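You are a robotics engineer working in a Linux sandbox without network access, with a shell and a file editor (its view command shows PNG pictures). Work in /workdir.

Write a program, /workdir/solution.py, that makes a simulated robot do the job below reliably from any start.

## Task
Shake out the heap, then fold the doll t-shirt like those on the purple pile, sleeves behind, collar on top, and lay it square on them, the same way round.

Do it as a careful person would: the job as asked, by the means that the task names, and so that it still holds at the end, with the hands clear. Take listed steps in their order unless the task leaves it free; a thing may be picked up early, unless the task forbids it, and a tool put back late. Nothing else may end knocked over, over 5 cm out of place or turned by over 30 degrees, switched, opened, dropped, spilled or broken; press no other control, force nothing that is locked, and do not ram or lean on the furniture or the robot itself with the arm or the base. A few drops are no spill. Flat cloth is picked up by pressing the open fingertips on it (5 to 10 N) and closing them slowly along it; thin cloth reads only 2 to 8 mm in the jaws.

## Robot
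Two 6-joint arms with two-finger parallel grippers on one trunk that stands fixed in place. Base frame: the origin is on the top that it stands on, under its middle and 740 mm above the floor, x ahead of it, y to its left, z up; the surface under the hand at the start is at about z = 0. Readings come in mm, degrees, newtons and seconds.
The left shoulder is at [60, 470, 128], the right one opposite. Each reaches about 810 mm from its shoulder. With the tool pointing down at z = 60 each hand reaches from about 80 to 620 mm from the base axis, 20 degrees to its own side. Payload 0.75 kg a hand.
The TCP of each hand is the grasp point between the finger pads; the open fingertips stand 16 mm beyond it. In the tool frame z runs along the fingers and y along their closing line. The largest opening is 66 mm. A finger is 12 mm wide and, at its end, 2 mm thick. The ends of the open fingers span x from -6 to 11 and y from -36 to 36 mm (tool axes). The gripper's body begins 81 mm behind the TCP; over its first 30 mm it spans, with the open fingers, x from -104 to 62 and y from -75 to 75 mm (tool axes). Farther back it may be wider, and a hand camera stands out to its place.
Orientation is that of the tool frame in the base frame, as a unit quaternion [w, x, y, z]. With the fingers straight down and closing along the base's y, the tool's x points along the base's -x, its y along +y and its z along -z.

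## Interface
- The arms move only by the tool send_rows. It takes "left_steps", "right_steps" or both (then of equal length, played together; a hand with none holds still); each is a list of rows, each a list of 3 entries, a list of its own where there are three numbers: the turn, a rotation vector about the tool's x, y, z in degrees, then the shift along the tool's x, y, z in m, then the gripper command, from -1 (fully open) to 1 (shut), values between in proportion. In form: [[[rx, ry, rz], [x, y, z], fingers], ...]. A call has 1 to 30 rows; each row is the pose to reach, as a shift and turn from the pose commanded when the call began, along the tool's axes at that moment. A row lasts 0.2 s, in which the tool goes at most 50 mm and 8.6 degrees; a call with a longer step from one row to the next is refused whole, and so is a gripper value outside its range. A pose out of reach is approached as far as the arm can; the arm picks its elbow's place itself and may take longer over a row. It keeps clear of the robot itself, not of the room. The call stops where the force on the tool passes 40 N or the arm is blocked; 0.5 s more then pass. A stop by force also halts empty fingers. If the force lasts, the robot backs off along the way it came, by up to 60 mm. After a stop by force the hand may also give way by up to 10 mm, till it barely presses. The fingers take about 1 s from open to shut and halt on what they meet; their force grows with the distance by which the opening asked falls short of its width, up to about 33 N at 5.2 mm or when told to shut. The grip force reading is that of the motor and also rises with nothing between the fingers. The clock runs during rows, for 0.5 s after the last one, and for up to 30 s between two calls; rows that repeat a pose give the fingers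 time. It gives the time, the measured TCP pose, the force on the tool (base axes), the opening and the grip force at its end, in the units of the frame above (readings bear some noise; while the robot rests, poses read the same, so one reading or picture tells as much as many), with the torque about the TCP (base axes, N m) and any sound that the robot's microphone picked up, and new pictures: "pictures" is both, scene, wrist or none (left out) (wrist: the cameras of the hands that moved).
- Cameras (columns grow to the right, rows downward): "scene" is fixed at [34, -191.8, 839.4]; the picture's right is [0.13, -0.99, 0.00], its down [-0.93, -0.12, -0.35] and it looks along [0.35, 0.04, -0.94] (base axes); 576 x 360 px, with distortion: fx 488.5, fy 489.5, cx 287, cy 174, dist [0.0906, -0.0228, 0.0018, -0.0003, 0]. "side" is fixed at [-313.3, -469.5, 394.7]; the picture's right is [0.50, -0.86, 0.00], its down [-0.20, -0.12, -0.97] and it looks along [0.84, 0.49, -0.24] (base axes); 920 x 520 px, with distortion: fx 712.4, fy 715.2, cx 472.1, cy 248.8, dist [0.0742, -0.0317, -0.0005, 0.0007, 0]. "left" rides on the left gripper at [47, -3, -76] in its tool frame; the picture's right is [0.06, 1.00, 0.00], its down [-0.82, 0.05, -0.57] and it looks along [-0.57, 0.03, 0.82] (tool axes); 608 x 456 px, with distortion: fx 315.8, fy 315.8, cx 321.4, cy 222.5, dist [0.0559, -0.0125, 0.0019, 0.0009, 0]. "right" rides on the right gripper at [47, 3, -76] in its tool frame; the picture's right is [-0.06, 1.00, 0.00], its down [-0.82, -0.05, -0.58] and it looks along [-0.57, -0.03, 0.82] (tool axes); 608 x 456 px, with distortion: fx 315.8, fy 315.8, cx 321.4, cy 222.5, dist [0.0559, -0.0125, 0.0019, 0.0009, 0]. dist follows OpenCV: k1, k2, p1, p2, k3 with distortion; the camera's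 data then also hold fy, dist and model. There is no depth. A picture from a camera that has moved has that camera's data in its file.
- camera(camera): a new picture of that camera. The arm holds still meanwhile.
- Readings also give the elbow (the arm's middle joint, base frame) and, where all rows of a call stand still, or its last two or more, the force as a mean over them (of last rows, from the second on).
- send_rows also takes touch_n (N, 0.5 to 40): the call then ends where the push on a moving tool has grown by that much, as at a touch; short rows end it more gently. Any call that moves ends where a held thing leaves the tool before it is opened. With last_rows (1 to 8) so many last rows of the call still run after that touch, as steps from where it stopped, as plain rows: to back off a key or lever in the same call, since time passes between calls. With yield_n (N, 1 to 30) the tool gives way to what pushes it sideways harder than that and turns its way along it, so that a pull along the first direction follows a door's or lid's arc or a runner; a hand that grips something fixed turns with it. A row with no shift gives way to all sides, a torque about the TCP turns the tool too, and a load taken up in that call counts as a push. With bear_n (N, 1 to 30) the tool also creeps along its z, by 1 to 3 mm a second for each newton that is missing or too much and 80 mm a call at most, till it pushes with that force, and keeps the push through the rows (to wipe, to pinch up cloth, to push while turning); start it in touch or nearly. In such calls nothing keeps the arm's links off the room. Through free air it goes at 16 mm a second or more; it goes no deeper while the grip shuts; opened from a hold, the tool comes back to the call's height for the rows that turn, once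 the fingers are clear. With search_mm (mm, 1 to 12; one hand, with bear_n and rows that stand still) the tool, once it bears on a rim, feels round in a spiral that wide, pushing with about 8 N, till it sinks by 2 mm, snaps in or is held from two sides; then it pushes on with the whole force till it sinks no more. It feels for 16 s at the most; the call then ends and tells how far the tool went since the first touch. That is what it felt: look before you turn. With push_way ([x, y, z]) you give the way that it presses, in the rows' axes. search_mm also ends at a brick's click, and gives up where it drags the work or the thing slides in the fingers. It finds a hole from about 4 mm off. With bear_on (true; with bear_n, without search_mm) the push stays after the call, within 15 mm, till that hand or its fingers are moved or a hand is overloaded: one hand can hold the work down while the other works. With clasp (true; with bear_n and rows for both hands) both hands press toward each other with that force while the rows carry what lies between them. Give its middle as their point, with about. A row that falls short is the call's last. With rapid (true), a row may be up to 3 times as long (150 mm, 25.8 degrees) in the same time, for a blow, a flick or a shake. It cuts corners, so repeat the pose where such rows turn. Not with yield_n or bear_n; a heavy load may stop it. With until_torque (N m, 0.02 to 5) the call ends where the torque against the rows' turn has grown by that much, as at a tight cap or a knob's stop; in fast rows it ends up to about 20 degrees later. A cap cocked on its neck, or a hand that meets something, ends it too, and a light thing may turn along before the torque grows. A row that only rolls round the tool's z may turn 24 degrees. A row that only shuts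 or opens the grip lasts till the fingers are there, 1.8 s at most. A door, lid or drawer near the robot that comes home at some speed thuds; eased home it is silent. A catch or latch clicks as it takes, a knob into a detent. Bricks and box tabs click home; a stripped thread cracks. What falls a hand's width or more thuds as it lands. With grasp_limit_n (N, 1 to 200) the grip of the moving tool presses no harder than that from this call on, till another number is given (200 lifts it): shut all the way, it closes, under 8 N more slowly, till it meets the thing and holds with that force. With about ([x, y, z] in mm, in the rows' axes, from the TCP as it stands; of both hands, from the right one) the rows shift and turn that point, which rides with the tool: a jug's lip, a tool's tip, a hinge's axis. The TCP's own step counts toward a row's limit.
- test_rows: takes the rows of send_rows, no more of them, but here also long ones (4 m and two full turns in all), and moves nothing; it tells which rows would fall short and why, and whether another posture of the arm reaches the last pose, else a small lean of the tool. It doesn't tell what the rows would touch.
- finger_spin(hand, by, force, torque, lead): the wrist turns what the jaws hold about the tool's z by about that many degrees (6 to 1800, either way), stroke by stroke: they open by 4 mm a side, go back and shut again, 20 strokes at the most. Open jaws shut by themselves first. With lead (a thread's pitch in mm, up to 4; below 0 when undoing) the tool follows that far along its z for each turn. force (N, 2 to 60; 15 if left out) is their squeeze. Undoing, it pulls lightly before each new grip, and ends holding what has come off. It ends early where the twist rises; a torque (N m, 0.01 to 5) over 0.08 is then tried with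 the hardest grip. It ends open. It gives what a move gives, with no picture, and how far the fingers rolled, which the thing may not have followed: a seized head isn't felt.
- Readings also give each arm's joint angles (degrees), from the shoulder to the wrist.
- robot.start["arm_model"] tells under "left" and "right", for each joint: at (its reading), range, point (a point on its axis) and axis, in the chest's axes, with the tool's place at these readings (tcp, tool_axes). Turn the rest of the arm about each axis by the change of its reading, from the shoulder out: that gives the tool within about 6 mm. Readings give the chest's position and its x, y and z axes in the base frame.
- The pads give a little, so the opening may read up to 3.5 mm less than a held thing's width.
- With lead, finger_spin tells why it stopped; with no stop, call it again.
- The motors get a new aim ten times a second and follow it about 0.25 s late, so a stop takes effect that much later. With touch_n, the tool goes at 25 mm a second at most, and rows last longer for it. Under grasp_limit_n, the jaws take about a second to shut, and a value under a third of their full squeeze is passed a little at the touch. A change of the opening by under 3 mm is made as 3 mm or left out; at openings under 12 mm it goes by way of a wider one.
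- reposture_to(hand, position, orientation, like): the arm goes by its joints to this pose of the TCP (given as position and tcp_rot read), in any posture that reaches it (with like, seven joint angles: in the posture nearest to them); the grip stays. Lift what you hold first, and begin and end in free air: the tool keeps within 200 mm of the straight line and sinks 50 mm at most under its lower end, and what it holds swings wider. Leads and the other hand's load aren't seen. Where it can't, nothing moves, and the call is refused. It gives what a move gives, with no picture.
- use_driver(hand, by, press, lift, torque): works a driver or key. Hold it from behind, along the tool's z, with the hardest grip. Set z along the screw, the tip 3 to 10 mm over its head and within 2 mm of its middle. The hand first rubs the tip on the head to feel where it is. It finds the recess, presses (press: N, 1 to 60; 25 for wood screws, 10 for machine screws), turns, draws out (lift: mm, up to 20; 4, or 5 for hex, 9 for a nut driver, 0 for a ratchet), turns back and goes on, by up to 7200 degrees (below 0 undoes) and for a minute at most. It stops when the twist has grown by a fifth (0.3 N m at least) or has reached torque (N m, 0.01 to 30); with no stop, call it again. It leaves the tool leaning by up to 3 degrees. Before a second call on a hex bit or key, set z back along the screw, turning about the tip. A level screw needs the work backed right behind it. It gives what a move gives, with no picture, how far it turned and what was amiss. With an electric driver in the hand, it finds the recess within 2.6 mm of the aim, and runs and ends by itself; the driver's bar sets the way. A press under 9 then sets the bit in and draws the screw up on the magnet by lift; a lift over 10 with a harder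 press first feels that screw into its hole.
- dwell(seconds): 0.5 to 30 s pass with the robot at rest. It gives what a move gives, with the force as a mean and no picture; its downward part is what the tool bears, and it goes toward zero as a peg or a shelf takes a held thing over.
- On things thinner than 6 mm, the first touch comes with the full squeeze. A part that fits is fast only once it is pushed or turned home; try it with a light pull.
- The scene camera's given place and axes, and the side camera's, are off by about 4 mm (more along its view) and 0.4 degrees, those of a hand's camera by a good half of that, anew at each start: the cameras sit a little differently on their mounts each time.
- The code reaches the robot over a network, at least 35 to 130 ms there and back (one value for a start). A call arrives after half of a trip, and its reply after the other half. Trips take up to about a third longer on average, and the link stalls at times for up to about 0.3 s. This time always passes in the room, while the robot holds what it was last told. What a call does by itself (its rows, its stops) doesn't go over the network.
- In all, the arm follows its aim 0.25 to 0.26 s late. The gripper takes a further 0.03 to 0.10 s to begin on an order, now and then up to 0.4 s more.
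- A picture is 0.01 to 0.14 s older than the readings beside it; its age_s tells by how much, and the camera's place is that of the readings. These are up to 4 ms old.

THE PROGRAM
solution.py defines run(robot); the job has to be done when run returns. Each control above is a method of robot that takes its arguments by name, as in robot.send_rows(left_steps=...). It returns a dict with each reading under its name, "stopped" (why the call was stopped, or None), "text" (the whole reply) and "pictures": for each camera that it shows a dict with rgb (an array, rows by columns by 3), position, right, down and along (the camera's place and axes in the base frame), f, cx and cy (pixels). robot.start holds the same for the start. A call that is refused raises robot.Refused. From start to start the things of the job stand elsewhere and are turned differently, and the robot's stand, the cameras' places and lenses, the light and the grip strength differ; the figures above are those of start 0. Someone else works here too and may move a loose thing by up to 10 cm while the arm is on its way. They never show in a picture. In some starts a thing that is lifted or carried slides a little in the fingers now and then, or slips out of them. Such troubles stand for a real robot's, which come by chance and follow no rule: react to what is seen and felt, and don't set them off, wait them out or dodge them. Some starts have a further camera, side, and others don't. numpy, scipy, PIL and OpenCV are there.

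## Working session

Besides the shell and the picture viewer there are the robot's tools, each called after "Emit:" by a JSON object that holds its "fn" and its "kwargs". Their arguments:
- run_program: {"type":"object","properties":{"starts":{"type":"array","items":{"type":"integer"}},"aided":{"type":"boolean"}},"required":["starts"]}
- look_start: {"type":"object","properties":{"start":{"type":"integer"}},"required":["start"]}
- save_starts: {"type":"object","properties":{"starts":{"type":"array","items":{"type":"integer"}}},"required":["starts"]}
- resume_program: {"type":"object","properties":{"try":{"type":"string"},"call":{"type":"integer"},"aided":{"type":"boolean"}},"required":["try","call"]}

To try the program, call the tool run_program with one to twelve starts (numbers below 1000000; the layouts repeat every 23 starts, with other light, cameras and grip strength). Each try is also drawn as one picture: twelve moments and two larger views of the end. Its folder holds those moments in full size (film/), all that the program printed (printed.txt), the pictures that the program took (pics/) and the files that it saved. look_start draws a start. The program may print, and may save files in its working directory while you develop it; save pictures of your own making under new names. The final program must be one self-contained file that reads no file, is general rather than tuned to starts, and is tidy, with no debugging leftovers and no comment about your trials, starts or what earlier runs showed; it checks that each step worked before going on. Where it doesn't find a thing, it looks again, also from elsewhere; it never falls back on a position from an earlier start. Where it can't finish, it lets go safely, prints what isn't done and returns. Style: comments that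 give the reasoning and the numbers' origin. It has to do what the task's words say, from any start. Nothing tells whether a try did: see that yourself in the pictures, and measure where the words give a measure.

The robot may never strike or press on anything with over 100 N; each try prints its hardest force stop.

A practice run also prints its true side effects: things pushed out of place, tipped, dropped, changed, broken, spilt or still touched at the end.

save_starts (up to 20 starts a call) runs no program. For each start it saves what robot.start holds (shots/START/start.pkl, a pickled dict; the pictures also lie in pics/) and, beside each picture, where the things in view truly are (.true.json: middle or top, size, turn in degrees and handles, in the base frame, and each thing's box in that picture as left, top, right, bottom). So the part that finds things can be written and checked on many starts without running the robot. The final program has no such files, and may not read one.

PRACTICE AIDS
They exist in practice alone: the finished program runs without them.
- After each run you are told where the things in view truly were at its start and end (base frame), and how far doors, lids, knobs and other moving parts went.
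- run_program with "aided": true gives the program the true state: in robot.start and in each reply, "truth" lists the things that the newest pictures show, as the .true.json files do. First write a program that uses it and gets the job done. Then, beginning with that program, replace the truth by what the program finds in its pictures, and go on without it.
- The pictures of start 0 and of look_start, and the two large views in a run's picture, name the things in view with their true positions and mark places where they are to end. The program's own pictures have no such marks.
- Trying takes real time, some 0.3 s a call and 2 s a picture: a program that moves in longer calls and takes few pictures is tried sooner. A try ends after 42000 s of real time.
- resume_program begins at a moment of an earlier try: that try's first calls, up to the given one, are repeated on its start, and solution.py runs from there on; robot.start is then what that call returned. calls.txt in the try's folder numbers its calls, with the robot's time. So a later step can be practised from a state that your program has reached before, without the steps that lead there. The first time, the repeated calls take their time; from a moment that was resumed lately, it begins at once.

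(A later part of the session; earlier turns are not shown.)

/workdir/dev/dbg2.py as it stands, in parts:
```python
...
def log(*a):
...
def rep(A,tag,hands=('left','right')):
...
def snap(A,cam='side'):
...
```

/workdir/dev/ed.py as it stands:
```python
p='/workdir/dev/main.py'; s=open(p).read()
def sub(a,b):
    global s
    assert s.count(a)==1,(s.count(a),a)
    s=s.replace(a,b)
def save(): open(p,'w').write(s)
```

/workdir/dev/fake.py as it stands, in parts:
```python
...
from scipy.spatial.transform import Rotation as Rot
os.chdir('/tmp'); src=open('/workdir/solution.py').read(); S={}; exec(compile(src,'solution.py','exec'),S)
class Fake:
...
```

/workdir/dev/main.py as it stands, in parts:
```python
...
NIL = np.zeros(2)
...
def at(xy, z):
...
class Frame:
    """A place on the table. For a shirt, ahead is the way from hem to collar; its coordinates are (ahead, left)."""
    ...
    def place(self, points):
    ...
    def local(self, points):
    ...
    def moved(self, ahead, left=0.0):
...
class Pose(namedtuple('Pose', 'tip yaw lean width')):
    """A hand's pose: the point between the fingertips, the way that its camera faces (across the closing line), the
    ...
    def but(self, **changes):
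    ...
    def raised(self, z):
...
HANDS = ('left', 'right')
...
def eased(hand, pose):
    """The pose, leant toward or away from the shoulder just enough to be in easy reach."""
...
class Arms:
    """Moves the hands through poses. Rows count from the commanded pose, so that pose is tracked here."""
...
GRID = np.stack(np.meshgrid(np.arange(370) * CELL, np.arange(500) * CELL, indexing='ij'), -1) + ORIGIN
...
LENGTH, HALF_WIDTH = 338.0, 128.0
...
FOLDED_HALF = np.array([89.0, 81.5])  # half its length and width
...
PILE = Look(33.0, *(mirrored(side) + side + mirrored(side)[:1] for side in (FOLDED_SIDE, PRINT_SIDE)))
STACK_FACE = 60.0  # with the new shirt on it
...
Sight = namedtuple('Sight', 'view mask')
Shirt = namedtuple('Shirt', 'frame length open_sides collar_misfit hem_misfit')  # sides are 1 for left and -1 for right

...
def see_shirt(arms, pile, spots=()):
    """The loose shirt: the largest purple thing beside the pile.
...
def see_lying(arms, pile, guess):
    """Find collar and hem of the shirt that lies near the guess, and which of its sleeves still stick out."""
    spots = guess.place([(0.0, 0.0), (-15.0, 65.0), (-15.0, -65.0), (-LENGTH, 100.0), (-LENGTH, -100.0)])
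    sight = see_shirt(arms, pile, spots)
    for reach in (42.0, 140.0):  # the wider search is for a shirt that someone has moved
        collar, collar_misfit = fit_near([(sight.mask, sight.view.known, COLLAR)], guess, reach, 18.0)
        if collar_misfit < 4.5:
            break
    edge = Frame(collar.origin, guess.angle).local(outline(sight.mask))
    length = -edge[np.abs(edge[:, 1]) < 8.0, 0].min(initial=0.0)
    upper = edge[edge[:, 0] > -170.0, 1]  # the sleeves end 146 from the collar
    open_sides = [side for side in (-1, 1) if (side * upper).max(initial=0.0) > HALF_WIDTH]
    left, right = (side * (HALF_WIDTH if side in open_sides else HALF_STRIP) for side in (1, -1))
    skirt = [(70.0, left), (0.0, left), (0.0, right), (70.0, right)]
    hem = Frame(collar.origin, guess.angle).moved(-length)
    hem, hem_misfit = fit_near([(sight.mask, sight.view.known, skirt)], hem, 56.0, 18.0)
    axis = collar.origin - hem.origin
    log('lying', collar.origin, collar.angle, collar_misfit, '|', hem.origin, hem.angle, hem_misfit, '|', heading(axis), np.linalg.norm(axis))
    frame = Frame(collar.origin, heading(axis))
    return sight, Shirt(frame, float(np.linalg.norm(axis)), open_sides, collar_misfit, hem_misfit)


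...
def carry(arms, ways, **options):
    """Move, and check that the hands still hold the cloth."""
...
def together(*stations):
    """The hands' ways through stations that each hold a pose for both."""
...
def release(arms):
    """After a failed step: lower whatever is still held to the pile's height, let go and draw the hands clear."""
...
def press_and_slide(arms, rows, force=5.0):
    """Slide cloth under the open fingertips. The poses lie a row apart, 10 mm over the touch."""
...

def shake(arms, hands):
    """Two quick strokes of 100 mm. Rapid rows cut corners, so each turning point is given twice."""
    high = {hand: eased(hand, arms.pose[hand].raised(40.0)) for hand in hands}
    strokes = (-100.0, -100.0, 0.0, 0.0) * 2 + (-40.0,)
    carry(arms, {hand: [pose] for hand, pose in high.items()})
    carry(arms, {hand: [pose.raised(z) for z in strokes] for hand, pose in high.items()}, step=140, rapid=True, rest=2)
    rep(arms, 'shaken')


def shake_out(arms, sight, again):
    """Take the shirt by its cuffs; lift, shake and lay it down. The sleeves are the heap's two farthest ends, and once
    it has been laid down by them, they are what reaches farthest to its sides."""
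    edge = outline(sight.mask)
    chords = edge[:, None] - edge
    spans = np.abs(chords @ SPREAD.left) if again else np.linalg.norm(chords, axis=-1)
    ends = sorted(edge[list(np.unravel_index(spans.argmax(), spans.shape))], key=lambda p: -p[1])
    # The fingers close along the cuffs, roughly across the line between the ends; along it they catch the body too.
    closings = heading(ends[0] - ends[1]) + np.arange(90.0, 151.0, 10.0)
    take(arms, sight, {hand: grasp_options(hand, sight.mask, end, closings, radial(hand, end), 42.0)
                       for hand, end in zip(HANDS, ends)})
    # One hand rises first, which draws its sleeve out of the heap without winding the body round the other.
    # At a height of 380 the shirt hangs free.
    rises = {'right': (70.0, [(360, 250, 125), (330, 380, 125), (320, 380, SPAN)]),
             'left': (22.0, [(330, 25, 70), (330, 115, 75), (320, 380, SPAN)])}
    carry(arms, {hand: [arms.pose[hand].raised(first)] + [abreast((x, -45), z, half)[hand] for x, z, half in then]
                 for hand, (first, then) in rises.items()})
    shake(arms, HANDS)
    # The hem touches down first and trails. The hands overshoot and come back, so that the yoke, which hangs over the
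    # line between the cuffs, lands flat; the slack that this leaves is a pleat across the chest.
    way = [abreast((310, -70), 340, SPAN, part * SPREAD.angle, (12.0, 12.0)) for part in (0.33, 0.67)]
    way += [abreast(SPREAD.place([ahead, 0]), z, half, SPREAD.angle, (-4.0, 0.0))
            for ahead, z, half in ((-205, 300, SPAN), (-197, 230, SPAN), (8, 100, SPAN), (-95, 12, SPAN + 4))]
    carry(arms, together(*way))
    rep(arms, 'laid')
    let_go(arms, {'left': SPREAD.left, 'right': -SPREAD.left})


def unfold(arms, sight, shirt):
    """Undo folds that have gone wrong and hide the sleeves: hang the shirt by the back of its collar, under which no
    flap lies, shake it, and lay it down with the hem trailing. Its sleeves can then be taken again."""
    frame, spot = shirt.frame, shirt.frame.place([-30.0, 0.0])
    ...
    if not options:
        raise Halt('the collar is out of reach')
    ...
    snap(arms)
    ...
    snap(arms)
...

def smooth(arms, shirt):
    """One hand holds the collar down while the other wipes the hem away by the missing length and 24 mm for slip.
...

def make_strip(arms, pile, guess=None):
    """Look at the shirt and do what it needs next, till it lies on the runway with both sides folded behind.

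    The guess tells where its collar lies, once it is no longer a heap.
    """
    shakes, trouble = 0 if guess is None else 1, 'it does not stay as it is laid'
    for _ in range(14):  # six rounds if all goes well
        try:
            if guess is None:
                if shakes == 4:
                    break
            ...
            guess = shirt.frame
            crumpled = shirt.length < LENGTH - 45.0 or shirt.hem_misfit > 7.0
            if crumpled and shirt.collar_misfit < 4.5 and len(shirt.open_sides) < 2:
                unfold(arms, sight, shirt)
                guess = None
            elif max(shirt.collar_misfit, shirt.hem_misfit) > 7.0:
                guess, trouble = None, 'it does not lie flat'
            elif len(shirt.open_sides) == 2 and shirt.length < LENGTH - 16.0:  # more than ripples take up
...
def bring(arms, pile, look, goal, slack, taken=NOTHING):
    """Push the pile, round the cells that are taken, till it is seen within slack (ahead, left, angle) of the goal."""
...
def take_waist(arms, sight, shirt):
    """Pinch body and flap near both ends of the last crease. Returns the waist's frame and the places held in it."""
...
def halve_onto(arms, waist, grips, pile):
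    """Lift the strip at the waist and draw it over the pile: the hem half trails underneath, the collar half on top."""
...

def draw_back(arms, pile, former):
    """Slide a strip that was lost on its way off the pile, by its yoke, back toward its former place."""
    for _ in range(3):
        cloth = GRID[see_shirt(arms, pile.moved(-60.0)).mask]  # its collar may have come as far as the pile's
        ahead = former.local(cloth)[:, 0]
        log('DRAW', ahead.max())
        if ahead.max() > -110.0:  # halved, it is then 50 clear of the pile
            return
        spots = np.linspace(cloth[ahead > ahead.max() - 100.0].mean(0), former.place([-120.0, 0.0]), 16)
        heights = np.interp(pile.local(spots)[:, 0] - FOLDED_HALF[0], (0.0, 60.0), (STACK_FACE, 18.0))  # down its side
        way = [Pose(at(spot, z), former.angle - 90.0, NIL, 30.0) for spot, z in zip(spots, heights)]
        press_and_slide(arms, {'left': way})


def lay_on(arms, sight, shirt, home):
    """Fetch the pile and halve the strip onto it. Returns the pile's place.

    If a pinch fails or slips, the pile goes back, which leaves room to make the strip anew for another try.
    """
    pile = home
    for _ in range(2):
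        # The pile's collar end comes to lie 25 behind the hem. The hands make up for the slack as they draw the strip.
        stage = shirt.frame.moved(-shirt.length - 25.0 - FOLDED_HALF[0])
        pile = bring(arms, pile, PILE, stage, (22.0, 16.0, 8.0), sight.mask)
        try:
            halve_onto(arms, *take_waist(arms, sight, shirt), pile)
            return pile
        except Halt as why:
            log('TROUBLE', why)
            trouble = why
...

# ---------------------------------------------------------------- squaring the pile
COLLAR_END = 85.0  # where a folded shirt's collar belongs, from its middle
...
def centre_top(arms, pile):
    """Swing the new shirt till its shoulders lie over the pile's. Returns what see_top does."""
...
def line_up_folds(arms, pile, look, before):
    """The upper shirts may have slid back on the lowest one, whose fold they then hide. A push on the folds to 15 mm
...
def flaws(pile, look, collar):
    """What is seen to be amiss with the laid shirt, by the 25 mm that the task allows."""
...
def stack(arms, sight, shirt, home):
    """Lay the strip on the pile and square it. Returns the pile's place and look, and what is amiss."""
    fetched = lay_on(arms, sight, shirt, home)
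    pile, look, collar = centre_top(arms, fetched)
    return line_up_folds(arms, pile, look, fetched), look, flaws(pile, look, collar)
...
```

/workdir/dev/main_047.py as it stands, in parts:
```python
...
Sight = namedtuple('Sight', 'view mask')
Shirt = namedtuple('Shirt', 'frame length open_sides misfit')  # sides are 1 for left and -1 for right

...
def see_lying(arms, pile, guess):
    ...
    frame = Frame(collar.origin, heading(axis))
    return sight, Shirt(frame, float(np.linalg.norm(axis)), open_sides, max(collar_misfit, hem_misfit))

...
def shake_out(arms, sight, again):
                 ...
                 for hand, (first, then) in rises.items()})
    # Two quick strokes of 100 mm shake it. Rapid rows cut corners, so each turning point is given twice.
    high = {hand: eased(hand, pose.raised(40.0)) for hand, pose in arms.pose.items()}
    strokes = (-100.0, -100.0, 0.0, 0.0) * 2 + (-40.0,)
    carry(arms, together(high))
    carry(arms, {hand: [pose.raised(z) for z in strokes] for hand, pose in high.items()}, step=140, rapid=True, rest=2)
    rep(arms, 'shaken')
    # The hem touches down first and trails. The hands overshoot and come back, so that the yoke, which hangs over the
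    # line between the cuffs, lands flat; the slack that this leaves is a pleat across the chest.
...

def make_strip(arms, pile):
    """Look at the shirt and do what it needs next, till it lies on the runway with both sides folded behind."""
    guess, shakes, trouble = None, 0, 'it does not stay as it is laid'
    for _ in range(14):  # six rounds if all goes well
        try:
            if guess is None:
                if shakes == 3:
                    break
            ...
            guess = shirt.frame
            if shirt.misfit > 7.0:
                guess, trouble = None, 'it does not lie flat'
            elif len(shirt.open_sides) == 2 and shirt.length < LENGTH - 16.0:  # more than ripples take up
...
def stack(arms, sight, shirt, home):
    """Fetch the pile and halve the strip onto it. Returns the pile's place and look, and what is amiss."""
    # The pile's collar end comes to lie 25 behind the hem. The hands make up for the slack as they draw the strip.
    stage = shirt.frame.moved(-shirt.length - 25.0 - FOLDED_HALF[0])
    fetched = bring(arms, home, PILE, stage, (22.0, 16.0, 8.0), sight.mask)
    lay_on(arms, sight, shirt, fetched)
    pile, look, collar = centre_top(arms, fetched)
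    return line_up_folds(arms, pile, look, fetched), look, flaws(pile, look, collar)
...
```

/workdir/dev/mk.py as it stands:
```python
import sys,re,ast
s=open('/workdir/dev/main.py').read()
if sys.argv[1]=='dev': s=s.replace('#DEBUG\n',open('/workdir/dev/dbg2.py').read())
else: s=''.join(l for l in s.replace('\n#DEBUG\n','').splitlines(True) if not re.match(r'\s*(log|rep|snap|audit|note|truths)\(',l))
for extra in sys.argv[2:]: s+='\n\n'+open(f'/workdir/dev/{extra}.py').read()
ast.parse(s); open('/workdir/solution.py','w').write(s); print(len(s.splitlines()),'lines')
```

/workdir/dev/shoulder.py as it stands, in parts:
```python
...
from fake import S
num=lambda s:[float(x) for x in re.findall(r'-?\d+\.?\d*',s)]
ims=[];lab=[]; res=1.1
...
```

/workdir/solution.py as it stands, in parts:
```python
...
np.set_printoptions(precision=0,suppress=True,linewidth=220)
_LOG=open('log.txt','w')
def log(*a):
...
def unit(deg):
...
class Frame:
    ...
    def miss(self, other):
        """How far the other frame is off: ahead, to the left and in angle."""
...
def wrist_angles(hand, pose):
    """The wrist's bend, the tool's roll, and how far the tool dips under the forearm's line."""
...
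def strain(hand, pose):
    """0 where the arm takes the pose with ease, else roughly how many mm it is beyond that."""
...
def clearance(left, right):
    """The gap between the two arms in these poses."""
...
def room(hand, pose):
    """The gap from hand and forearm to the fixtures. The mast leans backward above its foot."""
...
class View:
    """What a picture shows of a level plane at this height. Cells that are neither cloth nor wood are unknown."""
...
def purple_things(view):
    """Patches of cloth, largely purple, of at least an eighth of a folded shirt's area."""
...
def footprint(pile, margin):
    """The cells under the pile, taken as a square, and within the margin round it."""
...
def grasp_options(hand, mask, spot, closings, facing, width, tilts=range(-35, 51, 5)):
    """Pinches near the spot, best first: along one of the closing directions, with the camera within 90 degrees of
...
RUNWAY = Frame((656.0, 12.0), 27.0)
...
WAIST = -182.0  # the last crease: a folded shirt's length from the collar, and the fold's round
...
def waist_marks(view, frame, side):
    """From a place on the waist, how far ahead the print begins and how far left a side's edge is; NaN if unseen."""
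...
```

View /workdir/view/a.png

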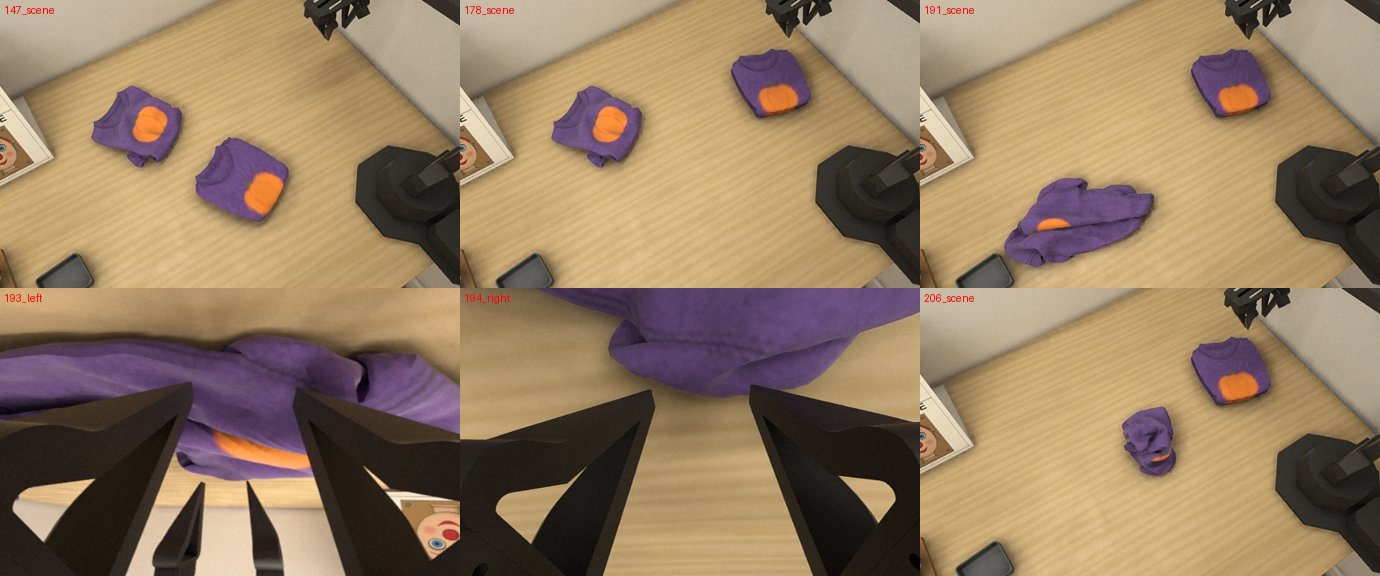

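```bash
cd /workdir; cat > /tmp/e.py <<'E'
exec(open('/workdir/dev/ed.py').read())
a=s.index('def unfold('); b=s.index('def smooth(')
s=s[:a]+s[b:]
a=s.index('def shake(arms'); b=s.index('def shake_out(')
s=s[:a]+s[b:]
sub('''    shake(arms, HANDS)
''','''    # Two quick strokes of 100 mm shake it. Rapid rows cut corners, so each turning point is given twice.
    high = {hand: eased(hand, pose.raised(40.0)) for hand, pose in arms.pose.items()}
    strokes = (-100.0, -100.0, 0.0, 0.0) * 2 + (-40.0,)
    carry(arms, together(high))
    carry(arms, {hand: [pose.raised(z) for z in strokes] for hand, pose in high.items()}, step=140, rapid=True, rest=2)
    rep(arms, 'shaken')
''')
sub("'frame length open_sides collar_misfit hem_misfit')","'frame length open_sides misfit')")
sub("open_sides, collar_misfit, hem_misfit)","open_sides, max(collar_misfit, hem_misfit))")
sub('''            crumpled = shirt.length < LENGTH - 45.0 or shirt.hem_misfit > 7.0
            if crumpled and shirt.collar_misfit < 4.5 and len(shirt.open_sides) < 2:
                unfold(arms, sight, shirt)
                guess = None
            elif max(shirt.collar_misfit, shirt.hem_misfit) > 7.0:
''','''            if shirt.misfit > 7.0:
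''')
sub('''def make_strip(arms, pile, guess=None):
    """Look at the shirt and do what it needs next, till it lies on the runway with both sides folded behind.

    The guess tells where its collar lies, once it is no longer a heap.
    """
    shakes, trouble = 0 if guess is None else 1, 'it does not stay as it is laid'
''','''def make_strip(arms, pile):
    """Look at the shirt and do what it needs next, till it lies on the runway with both sides folded behind."""
    guess, shakes, trouble = None, 0, 'it does not stay as it is laid'
''')
sub("if shakes == 4:","if shakes == 3:")
a=s.index('def draw_back('); b=s.index('# ---------------------------------------------------------------- squaring the pile')
s=s[:a]+'''def draw_back(arms, pile, former):
    """Slide a shirt that was lost on its way off the pile, by its yoke, back to its former place."""
    for _ in range(3):
        cloth = GRID[see_shirt(arms, pile.moved(-60.0)).mask]  # its collar may have come as far as the pile's
        ahead = former.local(cloth)[:, 0]
        log('DRAW', ahead.max())
        if ahead.max() > -35.0:
            return
        spots = np.linspace(cloth[ahead > ahead.max() - 100.0].mean(0), former.place([-60.0, 0.0]), 20)
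        heights = np.interp(pile.local(spots)[:, 0] - FOLDED_HALF[0], (0.0, 60.0), (STACK_FACE, 18.0))  # down its side
        way = [Pose(at(spot, z), former.angle - 90.0, NIL, 30.0) for spot, z in zip(spots, heights)]
        press_and_slide(arms, {'left': way})


def lay_on(arms, sight, shirt, pile):
    """Halve the strip onto the pile. If a pinch fails or slips, the waist is taken again, halved by then or not."""
    for _ in range(3):
        try:
            return halve_onto(arms, *take_waist(arms, sight, shirt), pile)
        except Halt as why:
            log('TROUBLE', why)
            trouble = why
        release(arms)
        draw_back(arms, pile, shirt.frame)
        sight, shirt = see_lying(arms, pile, shirt.frame)
    raise trouble


'''+s[b:]
sub('''    """Lay the strip on the pile and square it. Returns the pile's place and look, and what is amiss."""
    fetched = lay_on(arms, sight, shirt, home)
''','''    """Fetch the pile and halve the strip onto it. Returns the pile's place and look, and what is amiss."""
    # The pile's collar end comes to lie 25 behind the hem. The hands make up for the slack as they draw the strip.
    stage = shirt.frame.moved(-shirt.length - 25.0 - FOLDED_HALF[0])
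    fetched = bring(arms, home, PILE, stage, (22.0, 16.0, 8.0), sight.mask)
    lay_on(arms, sight, shirt, fetched)
''')
save()
E
python3 /tmp/e.py; diff dev/main_047.py dev/main.py | grep -c '^[<>]'; cat > dev/extra.py <<'E'
def run(robot):
    arms = Arms(robot)
    arms.pose['right'] = arms.pose['right'].but(width=0.0)
    arms.pose['left'] = arms.pose['left'].but(width=0.0)
    arms.offset['right'] = np.array([2.0, 6.0]); arms.offset['left'] = np.array([-6.0, 12.0])
    fetched = Frame((268.0, -194.0), 24.8)
    former = Frame((661.0, 7.0), 25.8)
    release(arms)
    draw_back(arms, fetched, former)
    sight, shirt = see_lying(arms, fetched, former)
    lay_on(arms, sight, shirt, fetched)
    pile, look, collar = centre_top(arms, fetched)
    line_up_folds(arms, pile, look, fetched)
    print(flaws(pile, look, collar))
    snap(arms, 'scene')
E
python3 dev/mk.py dev extra
```

```text
52
1438 lines
```

Emit:
{"fn": "resume_program", "kwargs": {"try": "048_start310", "call": 108, "aided": true}}

```text
start 310: the program crashed; ended at 256 s after 29 calls; force stops 0; side effects: doll pile was pushed out of place; picture: runs/054_start310/film.png
truly, at the start (base frame, mm): purple doll t-shirt middle [390.0, -195.0, 21.0], its own corners (two of the hem, then the upper outer ends) [[303.0, -243.0, 2.0], [355.0, -250.0, 21.0], [445.0, -305.0, 3.0], [393.0, -95.0, 1.0]], the middle of its top edge [459.0, -256.0, 8.0], 26% lying open; folded doll t-shirt middle [390.0, -464.0, 30.0], turned -111.0 degrees; folded doll t-shirt middle [398.0, -469.0, 10.0], turned -114.0 degrees; scrap tray middle [285.0, 200.0, 11.0], turned -86.0 degrees
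truly, at the end (base frame, mm): purple doll t-shirt middle [555.0, -44.0, 16.0], its own corners (two of the hem, then the upper outer ends) [[501.0, -28.0, 1.0], [562.0, -34.0, 1.0], [574.0, -20.0, 2.0], [613.0, -48.0, 11.0]], the middle of its top edge [650.0, 5.0, 2.0], 31% lying open; scrap tray middle [285.0, 200.0, 11.0], turned -86.0 degrees; leaflet middle [639.0, 335.0, 133.0], turned -90.0 degrees; folded doll t-shirt middle [269.0, -189.0, 30.0], turned -63.0 degrees; folded doll t-shirt middle [276.0, -191.0, 10.0], turned -64.0 degrees
Traceback (most recent call last):
  File "solution.py", line 1434, in run
    lay_on(arms, sight, shirt, fetched)
    ~~~~~~^^^^^^^^^^^^^^^^^^^^^^^^^^^^^
  File "solution.py", line 1306, in lay_on
    raise trouble
  File "solution.py", line 1299, in lay_on
    return halve_onto(arms, *take_waist(arms, sight, shirt), pile)
                             ~~~~~~~~~~^^^^^^^^^^^^^^^^^^^^
  File "solution.py", line 1197, in take_waist
    grasps = choose({hand: grasp_options(hand, sight.mask, spot, [waist.angle], waist.angle - 90.0, 52.0, tilts[hand])
  File "solution.py", line 755, in choose
    raise Halt('the two hands cannot both reach the shirt')
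<run_path>.Halt: the two hands cannot both reach the shirt
```

```bash
cd /workdir && grep -v "^  e \|^ down\|tilt" runs/054_start310/log.txt | cut -c1-200 | head -14; ls runs/054_start310/pics | grep png | tr '\n' ' '; python3 - <<'E'
import numpy as np,json,glob
from PIL import Image
g={}; src=open('/workdir/solution.py').read().replace("open('log.txt','w')","open('/tmp/log.txt','w')"); exec(src,g)
globals().update(g)
f=sorted(glob.glob('runs/054_start310/pics/*_scene.png'))[-1]
p=json.load(open(f[:-4]+'.json')); p={k:(np.array(v) if isinstance(v,list) else v) for k,v in p.items()}; p['rgb']=np.array(Image.open(f).convert('RGB'))
v=View(p,5.0,hidden=footprint(Frame((268,-194),24.8),20)); m=purple_things(v)[0]
fr=Frame((652,10),37.0); rough=fr.moved(WAIST)
print([waist_marks(v,rough,s) for s in (1,-1)])
L=fr.local(GRID[m]); print(L.min(0),L.max(0))
for a in range(-200,-140,6): q=L[np.abs(L[:,0]-a)<3,1]; print(a,(q.min().round(),q.max().round()) if len(q) else None)
Image.fromarray(p['rgb']).crop((60,60,360,300)).resize((900,720)).save('view/a.png')
E
```

```text
LOOK oc [[338, -117, 2], [377, -156, 1], [380, -146, 8], [408, -184, 22]] neck [449, -144, 2] open 27.0 top 78.0
DRAW -250.0
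slid t=236.9 | l [598 -36  16] e=[ -9 -17   7] w=30.0
LOOK oc [[501, -28, 1], [562, -34, 1], [574, -20, 2], [613, -48, 11]] neck [650, 5, 2] open 31.0 top 44.0
DRAW -10.6
LOOK oc [[501, -28, 1], [562, -34, 1], [574, -20, 2], [613, -48, 11]] neck [650, 5, 2] open 31.0 top 44.0
lying [651   5] 30.8 2.0 | [ 498 -100] 37.8 6.2 | 34.5 185.3
TROUBLE the two hands cannot both reach the shirt
LOOK oc [[501, -28, 1], [562, -34, 1], [574, -20, 2], [613, -48, 11]] neck [650, 5, 2] open 31.0 top 44.0
DRAW 0.6
LOOK oc [[501, -28, 1], [562, -34, 1], [574, -20, 2], [613, -48, 11]] neck [650, 5, 2] open 31.0 top 44.0
lying [652   3] 30.5 2.1 | [ 500 -100] 37.5 6.4 | 33.9 184.2
TROUBLE the two hands cannot both reach the shirt
LOOK oc [[501, -28, 1], [562, -34, 1], [574, -20, 2], [613, -48, 11]] neck [650, 5, 2] open 31.0 top 44.0
142_scene.png 147_scene.png 149_scene.png 153_scene.png 155_scene.png 159_scene.png 161_scene.png 165_scene.png 167_scene.png [array([27., 74.]), array([ 27., -60.])]
[-192.  -82.] [ -2. 101.]
-200 None
-194 (np.float64(-1.0), np.float64(9.0))
-188 (np.float64(-28.0), np.float64(57.0))
-182 (np.float64(-45.0), np.float64(70.0))
-176 (np.float64(-57.0), np.float64(74.0))
-170 (np.float64(-61.0), np.float64(74.0))
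-164 (np.float64(-66.0), np.float64(71.0))
-158 (np.float64(-67.0), np.float64(72.0))
-152 (np.float64(-63.0), np.float64(99.0))
-146 (np.float64(-67.0), np.float64(101.0))
```

View /workdir/view/a.png

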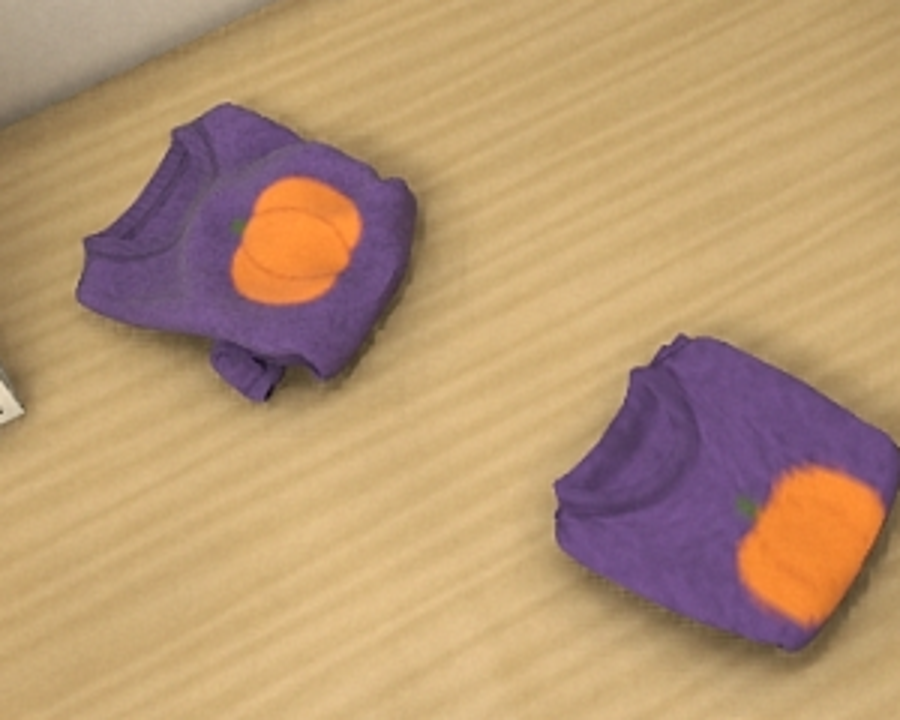

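```bash
cd /workdir && python3 - <<'E'
import numpy as np,json,glob
from PIL import Image
g={}; src=open('/workdir/solution.py').read().replace("open('log.txt','w')","open('/tmp/log.txt','w')"); exec(src,g)
globals().update(g)
f=sorted(glob.glob('runs/054_start310/pics/*_scene.png'))[-1]
p=json.load(open(f[:-4]+'.json')); p={k:(np.array(v) if isinstance(v,list) else v) for k,v in p.items()}; p['rgb']=np.array(Image.open(f).convert('RGB'))
for back in (0,30,60,90):
  off=back*unit(26)
  v=View(p,5.0,offset=off); m=[b for b in purple_things(v) if GRID[b][:,0].mean()>420][0]
  for ang in (26,30,34):
    fr=Frame(np.array((652,3))-off,ang); rough=fr.moved(WAIST); sides=dict(zip(HANDS,(1,-1)))
    print_ends, edges = zip(*(waist_marks(v, rough, side) for side in sides.values()))
    waist = rough.moved(np.clip(print_ends[0] - 8.0, -30.0, 30.0), np.mean(edges))
    half = max(np.ptp(edges) / 2, 68.0)
    insets, tilts = {'left': 28.0, 'right': 22.0}, {'left': range(30, 46, 5), 'right': range(-35, -19, 5)}
    spots = {hand: waist.place(sides[hand] * np.array([3.3, half - insets[hand]])) for hand in HANDS}
    O={hand: grasp_options(hand, m, spot, [waist.angle], waist.angle - 90.0, 52.0, tilts[hand]) for hand, spot in spots.items()}
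    print(back,ang,edges,[(len(o),spots[h].round(),o[0].pose.tip[:2].round() if o else None) for h,o in O.items()],max([clearance(a.pose,b.pose) for a in O['left'] for b in O['right']],default=None))
E
```

```text
0 26 (np.float64(46.528169002542896), np.float64(-62.50725556976713)) [(4, array([500., -36.]), array([500., -36.])), (4, array([ 532., -116.]), array([ 540., -110.]))] 73.79799213397365
0 30 (np.float64(58.957060059975746), np.float64(-56.913429510899235)) [(4, array([497., -39.]), array([497., -39.])), (0, array([ 535., -117.]), None)] None
0 34 (np.float64(71.0987182471394), np.float64(-55.3830783484787)) [(4, array([496., -44.]), array([496., -44.])), (0, array([ 539., -119.]), None)] None
30 26 (np.float64(46.21944446444873), np.float64(-63.692722401439454)) [(4, array([473., -49.]), array([473., -49.])), (4, array([ 505., -130.]), array([ 513., -122.]))] 72.03126996550837
30 30 (np.float64(58.740010194669836), np.float64(-58.130479376205145)) [(4, array([470., -53.]), array([470., -53.])), (4, array([ 508., -131.]), array([ 514., -123.]))] 71.74005847652501
30 34 (np.float64(70.97440049974776), np.float64(-53.84932095076026)) [(4, array([469., -57.]), array([469., -57.])), (4, array([ 511., -132.]), array([ 517., -124.]))] 72.39710912450327
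60 26 (np.float64(45.95482343179657), np.float64(-62.203858846935304)) [(4, array([446., -62.]), array([446., -62.])), (4, array([ 478., -142.]), array([ 486., -134.]))] 72.03126996550834
60 30 (np.float64(58.52296032936393), np.float64(-59.34752924151105)) [(4, array([444., -66.]), array([444., -66.])), (4, array([ 482., -144.]), array([ 488., -136.]))] 71.74005847652501
60 34 (np.float64(70.85008275235613), np.float64(-52.31556355304181)) [(4, array([442., -69.]), array([442., -69.])), (4, array([ 484., -144.]), array([ 492., -138.]))] 75.18719048908531
90 26 (np.float64(46.52284118728055), np.float64(-63.38932567860764)) [(4, array([419., -75.]), array([419., -75.])), (4, array([ 451., -156.]), array([ 455., -146.]))] 68.41236588356476
90 30 (np.float64(59.03796127162691), np.float64(-57.83252829924807)) [(4, array([416., -79.]), array([416., -79.])), (4, array([ 454., -157.]), array([ 460., -149.]))] 71.740058476525
90 34 (np.float64(71.26545434313307), np.float64(-53.55826710737494)) [(4, array([415., -83.]), array([415., -83.])), (4, array([ 457., -158.]), array([ 463., -150.]))] 72.39710912450325
```

```bash
cd /workdir && python3 - <<'E'
import numpy as np,re,glob
g={}; src=open('/workdir/solution.py').read().replace("open('log.txt','w')","open('/tmp/log.txt','w')"); exec(src,g)
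globals().update(g)
R=[]
for f in sorted(glob.glob('runs/04[0-8]_*/log.txt')):
    L=open(f).read().split('\n')
    k=[i for i,l in enumerate(L) if l.startswith(' gauge')]
    if not k: continue
    gl=[l for l in L[:k[0]] if l.startswith(' grasp')][-1]; ly=[l for l in L[:k[0]] if l.startswith('lying')][-1]
    n=[float(x) for x in re.findall(r'-?\d+\.?\d*',gl)]; m=[float(x) for x in re.findall(r'-?\d+\.?\d*',ly)]
    pl=Pose(np.array([n[0],n[1],3.]),n[2],np.array(n[3:5]),52); pr=Pose(np.array([n[5],n[6],3.]),n[7],np.array(n[8:10]),52)
    R.append((strain('left',pl),strain('right',pr),*RUNWAY.miss(Frame(m[:2],m[-2])),np.linalg.norm(pr.lean),np.linalg.norm(pl.lean)))
R=np.array(R); np.set_printoptions(precision=1,suppress=True); print(len(R)); print(np.percentile(R,[0,10,50,90,97,100],axis=0))
E
```

```text
92
[[  0.    0.  -20.6 -22.   -5.5  19.7  29.5]
 [  0.    0.  -12.  -11.5  -2.8  19.8  29.5]
 [  0.    0.   -4.8   1.4  -0.7  22.4  30. ]
 [  0.    0.    4.4   9.4   1.   25.5  30.4]
 [  0.    0.    7.9  13.9   1.9  25.5  35. ]
 [  0.    0.   17.5  16.1   3.   25.6  35.4]]
```

```bash
cd /workdir && python3 - <<'E'
import numpy as np,re,glob
g={}; src=open('/workdir/solution.py').read().replace("open('log.txt','w')","open('/tmp/log.txt','w')"); exec(src,g)
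globals().update(g)
np.set_printoptions(precision=1,suppress=True)
for c,yaw in (((518,-115),-64),((540,-110),-64),((543,-111),-60),((547,-113),-56),((517,-124),-56)):
    for t in (-35,-30,-25,-20,-10):
        p=Pose(at(c,3.),yaw,t*unit(yaw),52); print(c,yaw,t,round(strain('right',p),1),round(room('right',p),1),wrist_angles('right',p))
E
```

```text
(518, -115) -64 -35 0.9 65.9 [78.1 80.9 52.5]
(518, -115) -64 -30 0.0 68.3 [77.7 84.  57.1]
(518, -115) -64 -25 0.0 71.2 [77.7 87.2 61.8]
(518, -115) -64 -20 0.0 74.6 [78.1 90.4 66.5]
(518, -115) -64 -10 0.0 82.7 [80.3 96.5 76.1]
(540, -110) -64 -35 27.9 43.9 [84.4 84.8 54.4]
(540, -110) -64 -30 25.0 46.3 [84.4 87.3 59.4]
(540, -110) -64 -25 25.2 49.2 [84.8 89.9 64.4]
(540, -110) -64 -20 28.0 52.6 [85.7 92.5 69.6]
(540, -110) -64 -10 43.0 60.7 [89.3 97.3 80.1]
(543, -111) -60 -35 71.8 31.4 [91.9 85.  55.1]
(543, -111) -60 -30 64.4 34.1 [91.4 86.5 60. ]
(543, -111) -60 -25 60.7 37.4 [91.3 88.3 65. ]
(543, -111) -60 -20 60.0 41.3 [91.6 90.1 69.9]
(543, -111) -60 -10 70.8 50.5 [94.5 93.9 79. ]
(547, -113) -56 -35 115.9 18.2 [99.6 85.  56. ]
(547, -113) -56 -30 108.4 21.2 [99.2 86.  60.8]
(547, -113) -56 -25 102.8 25.0 [98.9 87.  65.6]
(547, -113) -56 -20 98.4 29.3 [98.6 88.1 70.4]
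(547, -113) -56 -10 92.9 39.6 [98.5 90.1 80.6]
(517, -124) -56 -35 2.8 48.2 [86.  76.1 55.2]
(517, -124) -56 -30 0.0 51.2 [84.6 78.1 59.7]
(517, -124) -56 -25 0.0 55.0 [83.4 80.3 64.2]
(517, -124) -56 -20 0.0 59.3 [82.5 82.7 68.6]
(517, -124) -56 -10 0.0 69.6 [81.6 87.9 76.9]
```

```bash
cd /workdir && cat > /tmp/e.py <<'E'
exec(open('/workdir/dev/ed.py').read())
sub('''    """Slide a shirt that was lost on its way off the pile, by its yoke, back to its former place."""''',
'''    """Slide a shirt that was lost on its way off the pile, by its yoke, till it is within 90 mm of its former place."""''')
sub("if ahead.max() > -35.0:","if ahead.max() > -90.0:")
sub("former.place([-60.0, 0.0]), 20)","former.place([-110.0, 0.0]), 16)")
save()
E
python3 /tmp/e.py; python3 dev/mk.py dev extra
```

```text
1438 lines
```

Emit:
{"fn": "resume_program", "kwargs": {"try": "048_start310", "call": 108, "aided": true}}

```text
start 310: the program ran to its end; ended at 318 s after 63 calls; force stops 0; side effects: doll pile was pushed out of place; picture: runs/055_start310/film.png
truly, at the start (base frame, mm): purple doll t-shirt middle [390.0, -195.0, 21.0], its own corners (two of the hem, then the upper outer ends) [[303.0, -243.0, 2.0], [355.0, -250.0, 21.0], [445.0, -305.0, 3.0], [393.0, -95.0, 1.0]], the middle of its top edge [459.0, -256.0, 8.0], 26% lying open; folded doll t-shirt middle [390.0, -464.0, 30.0], turned -111.0 degrees; folded doll t-shirt middle [398.0, -469.0, 10.0], turned -114.0 degrees; scrap tray middle [285.0, 200.0, 11.0], turned -86.0 degrees
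truly, at the end (base frame, mm): purple doll t-shirt middle [254.0, -167.0, 47.0], its own corners (two of the hem, then the upper outer ends) [[299.0, -94.0, 46.0], [314.0, -164.0, 50.0], [291.0, -138.0, 46.0], [298.0, -180.0, 55.0]], the middle of its top edge [348.0, -149.0, 42.0], 30% lying open; scrap tray middle [285.0, 200.0, 11.0], turned -86.0 degrees; leaflet middle [639.0, 335.0, 133.0], turned -90.0 degrees
[]
```

```bash
cd /workdir && grep -v "^  e \|^ down\|tilt\|^LOOK" runs/055_start310/log.txt | cut -c1-250 | head -34; ls runs/055_start310/pics | grep png | tr '\n' ' '; python3 - <<'E'
from PIL import Image
import glob
fs=sorted(glob.glob('runs/055_start310/pics/*_scene.png'))
o=Image.new('RGB',(1400,500))
o.paste(Image.open(fs[-1]).convert('RGB').crop((200,130,400,330)).resize((500,500),Image.LANCZOS),(0,0))
f=sorted(glob.glob('runs/055_start310/film/*')); print(f)
o.paste(Image.open('runs/055_start310/film.png').convert('RGB').resize((900,500)),(500,0))
o.save('view/a.png')
E
```

```text
DRAW -250.0
slid t=236.0 | l [548 -61  14] e=[-14 -20   7] w=30.2
DRAW -63.3
lying [610 -29] 25.8 3.7 | [ 450 -127] 36.8 6.1 | 31.4 187.4
 grasp [('left', ([449, -68]), -59, ([ 18, -30])), ('right', ([ 494, -135]), -59, ([-10,  17]))]
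 offset right [-6  6] 91.2
 gauge left at [-5 34] offset [ 8 21] was [ 1 13] 16.5
 gauge right at [  9 -56] offset [-1 21] was [-2  8] 13.3
 gauge left at [24 31] offset [-10  28] was [ 8 21] 15.4
 gauge right at [  0 -58] offset [-3 33] was [-1 21] 13.4
 gauge left at [-2 41] offset [ 1 23] was [-10  28] 16.0
 gauge right at [ -3 -56] offset [-4 42] was [-3 33] 13.7
   NEAR 17.4 [428 -51   8] [ 460 -114   18]
 gauge left at [ 3 37] offset [-2 26] was [ 1 23] 15.3
 gauge right at [  4 -51] offset [-9 44] was [-4 42] 14.4
pinch t=279.8 | l [440 -50  13] e=[9 1 7] w=8.0 | r [ 469 -110   14] e=[7 3 7] w=7.4
 band -60.1 60.1 grips [ 3 37] [  4 -51] mid 10.6 z 15.3 14.4 closed [([ 7, 34]), ([  8, -50])]
  at [(([-1,  1, -1]), 7.8), (([-1,  4,  4]), 6.8)]
  at [(([ 1, -0,  1]), 7.8), (([ 0, -0,  5]), 6.8)]
  at [(([ 1, -0,  2]), 7.8), (([ 1, -0,  5]), 6.8)]
  at [(([ 2,  0, 11]), 7.8), (([ 2, -0,  2]), 6.8)]
  at [(([ 1, -1,  3]), 7.8), (([ 1, -2,  1]), 6.8)]
MID 0.0
  true rel [([3, 4, 2]), ([ 9, -1,  1])]
STEER [83 15 -1] 2.2 -3.7
HELD pile [ 269 -189] 27.0 lower [([ 5, -5, -1])] corners [[-73, 103, 77], [-78, -41, 96], [51, -74, 47], [68, 94, 37]] oc [[45, 73, 46], [30, 6, 50], [19, 37, 45], [12, -3, 58]] neck [[72, 8, 42]] centre [[-21, 27, 58]] top 106.0 {'lies_open': 0.27}
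  at [(([ 1, -1,  4]), 7.8), (([ 1, -0,  1]), 6.8)]
 force [ 2 -6  4] [ 86  40   0  65 -25  44  31]
dragged t=289.1 | l [ 173 -165   69] e=[ 6  1 -2] w=7.8 | r [ 194 -243   65] e=[ 2  4 -3] w=6.8
 roll [6, 8] ends [([-70,  41]), ([-74, -56])]
TOP [90  8 -6] 3.0 [-95 -71] [101  99] in [ 243 -206] 24.8
LAID {'name': 'purple doll t-shirt', 'centre': [223.0, -184.0, 47.0], 'corners': [[131.0, -145.0, 31.0], [173.0, -276.0, 33.0], [332.0, -246.0, 49.0], [280.0, -84.0, 43.0]], 'top_z': 66.0, 'own_corners': [[268.0, -113.0, 46.0], [283.0, -180.0, 50.0],
OVER 7.5
slid t=302.1 | r [ 250 -173   49] e=[1 2 7] w=60.2
142_scene.png 147_scene.png 149_scene.png 151_right.png 156_left.png 157_right.png 164_left.png 165_right.png 172_left.png 173_right.png 179_left.png 180_right.png 189_scene.png 193_scene.png 197_scene.png 204_scene.png ['runs/055_start310/film/00_218s.png', 'runs/055_start310/film/01_227s.png', 'runs/055_start310/film/02_239s.png', 'runs/055_start310/film/03_239s.png', 'runs/055_start310/film/04_241s.png', 'runs/055_start310/film/05_253s.png', 'runs/055_start310/film/06_282s.png', 'runs/055_start310/film/07_288s.png', 'runs/055_start310/film/08_295s.png', 'runs/055_start310/film/09_306s.png', 'runs/055_start310/film/10_318s.png', 'runs/055_start310/film/11_318s.png']
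```

View /workdir/view/a.png

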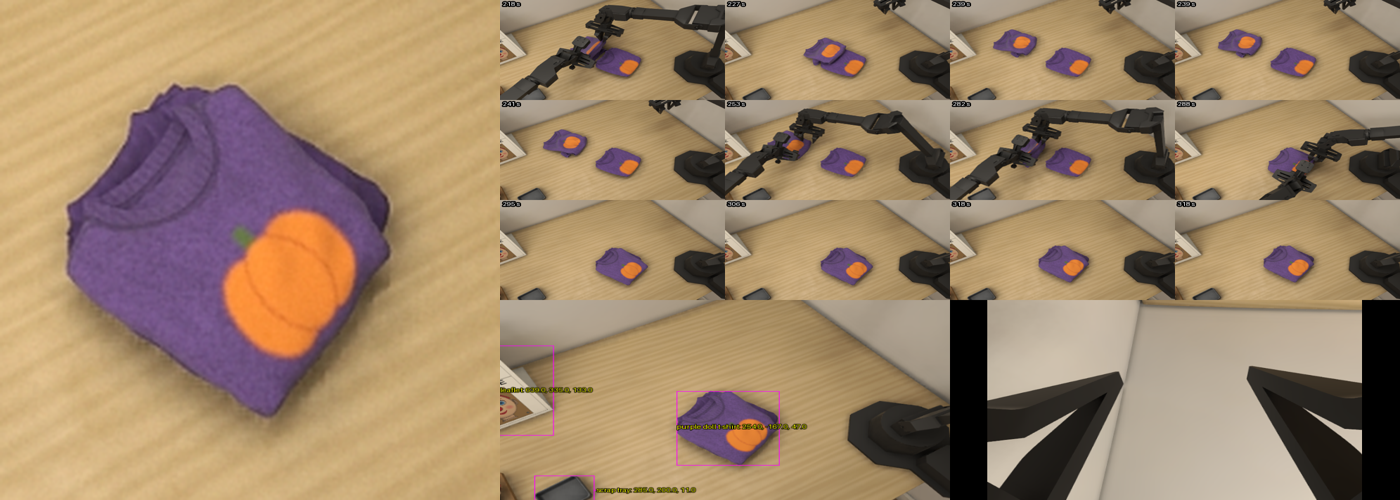

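```bash
cd /workdir; awk 'length>120 && !/^ *(log|rep|snap|audit|note|truths)\(/{print FILENAME": "FNR": "length}' dev/main.py; cp dev/main.py dev/main_056.py; python3 dev/mk.py dev
```

```text
1421 lines
```

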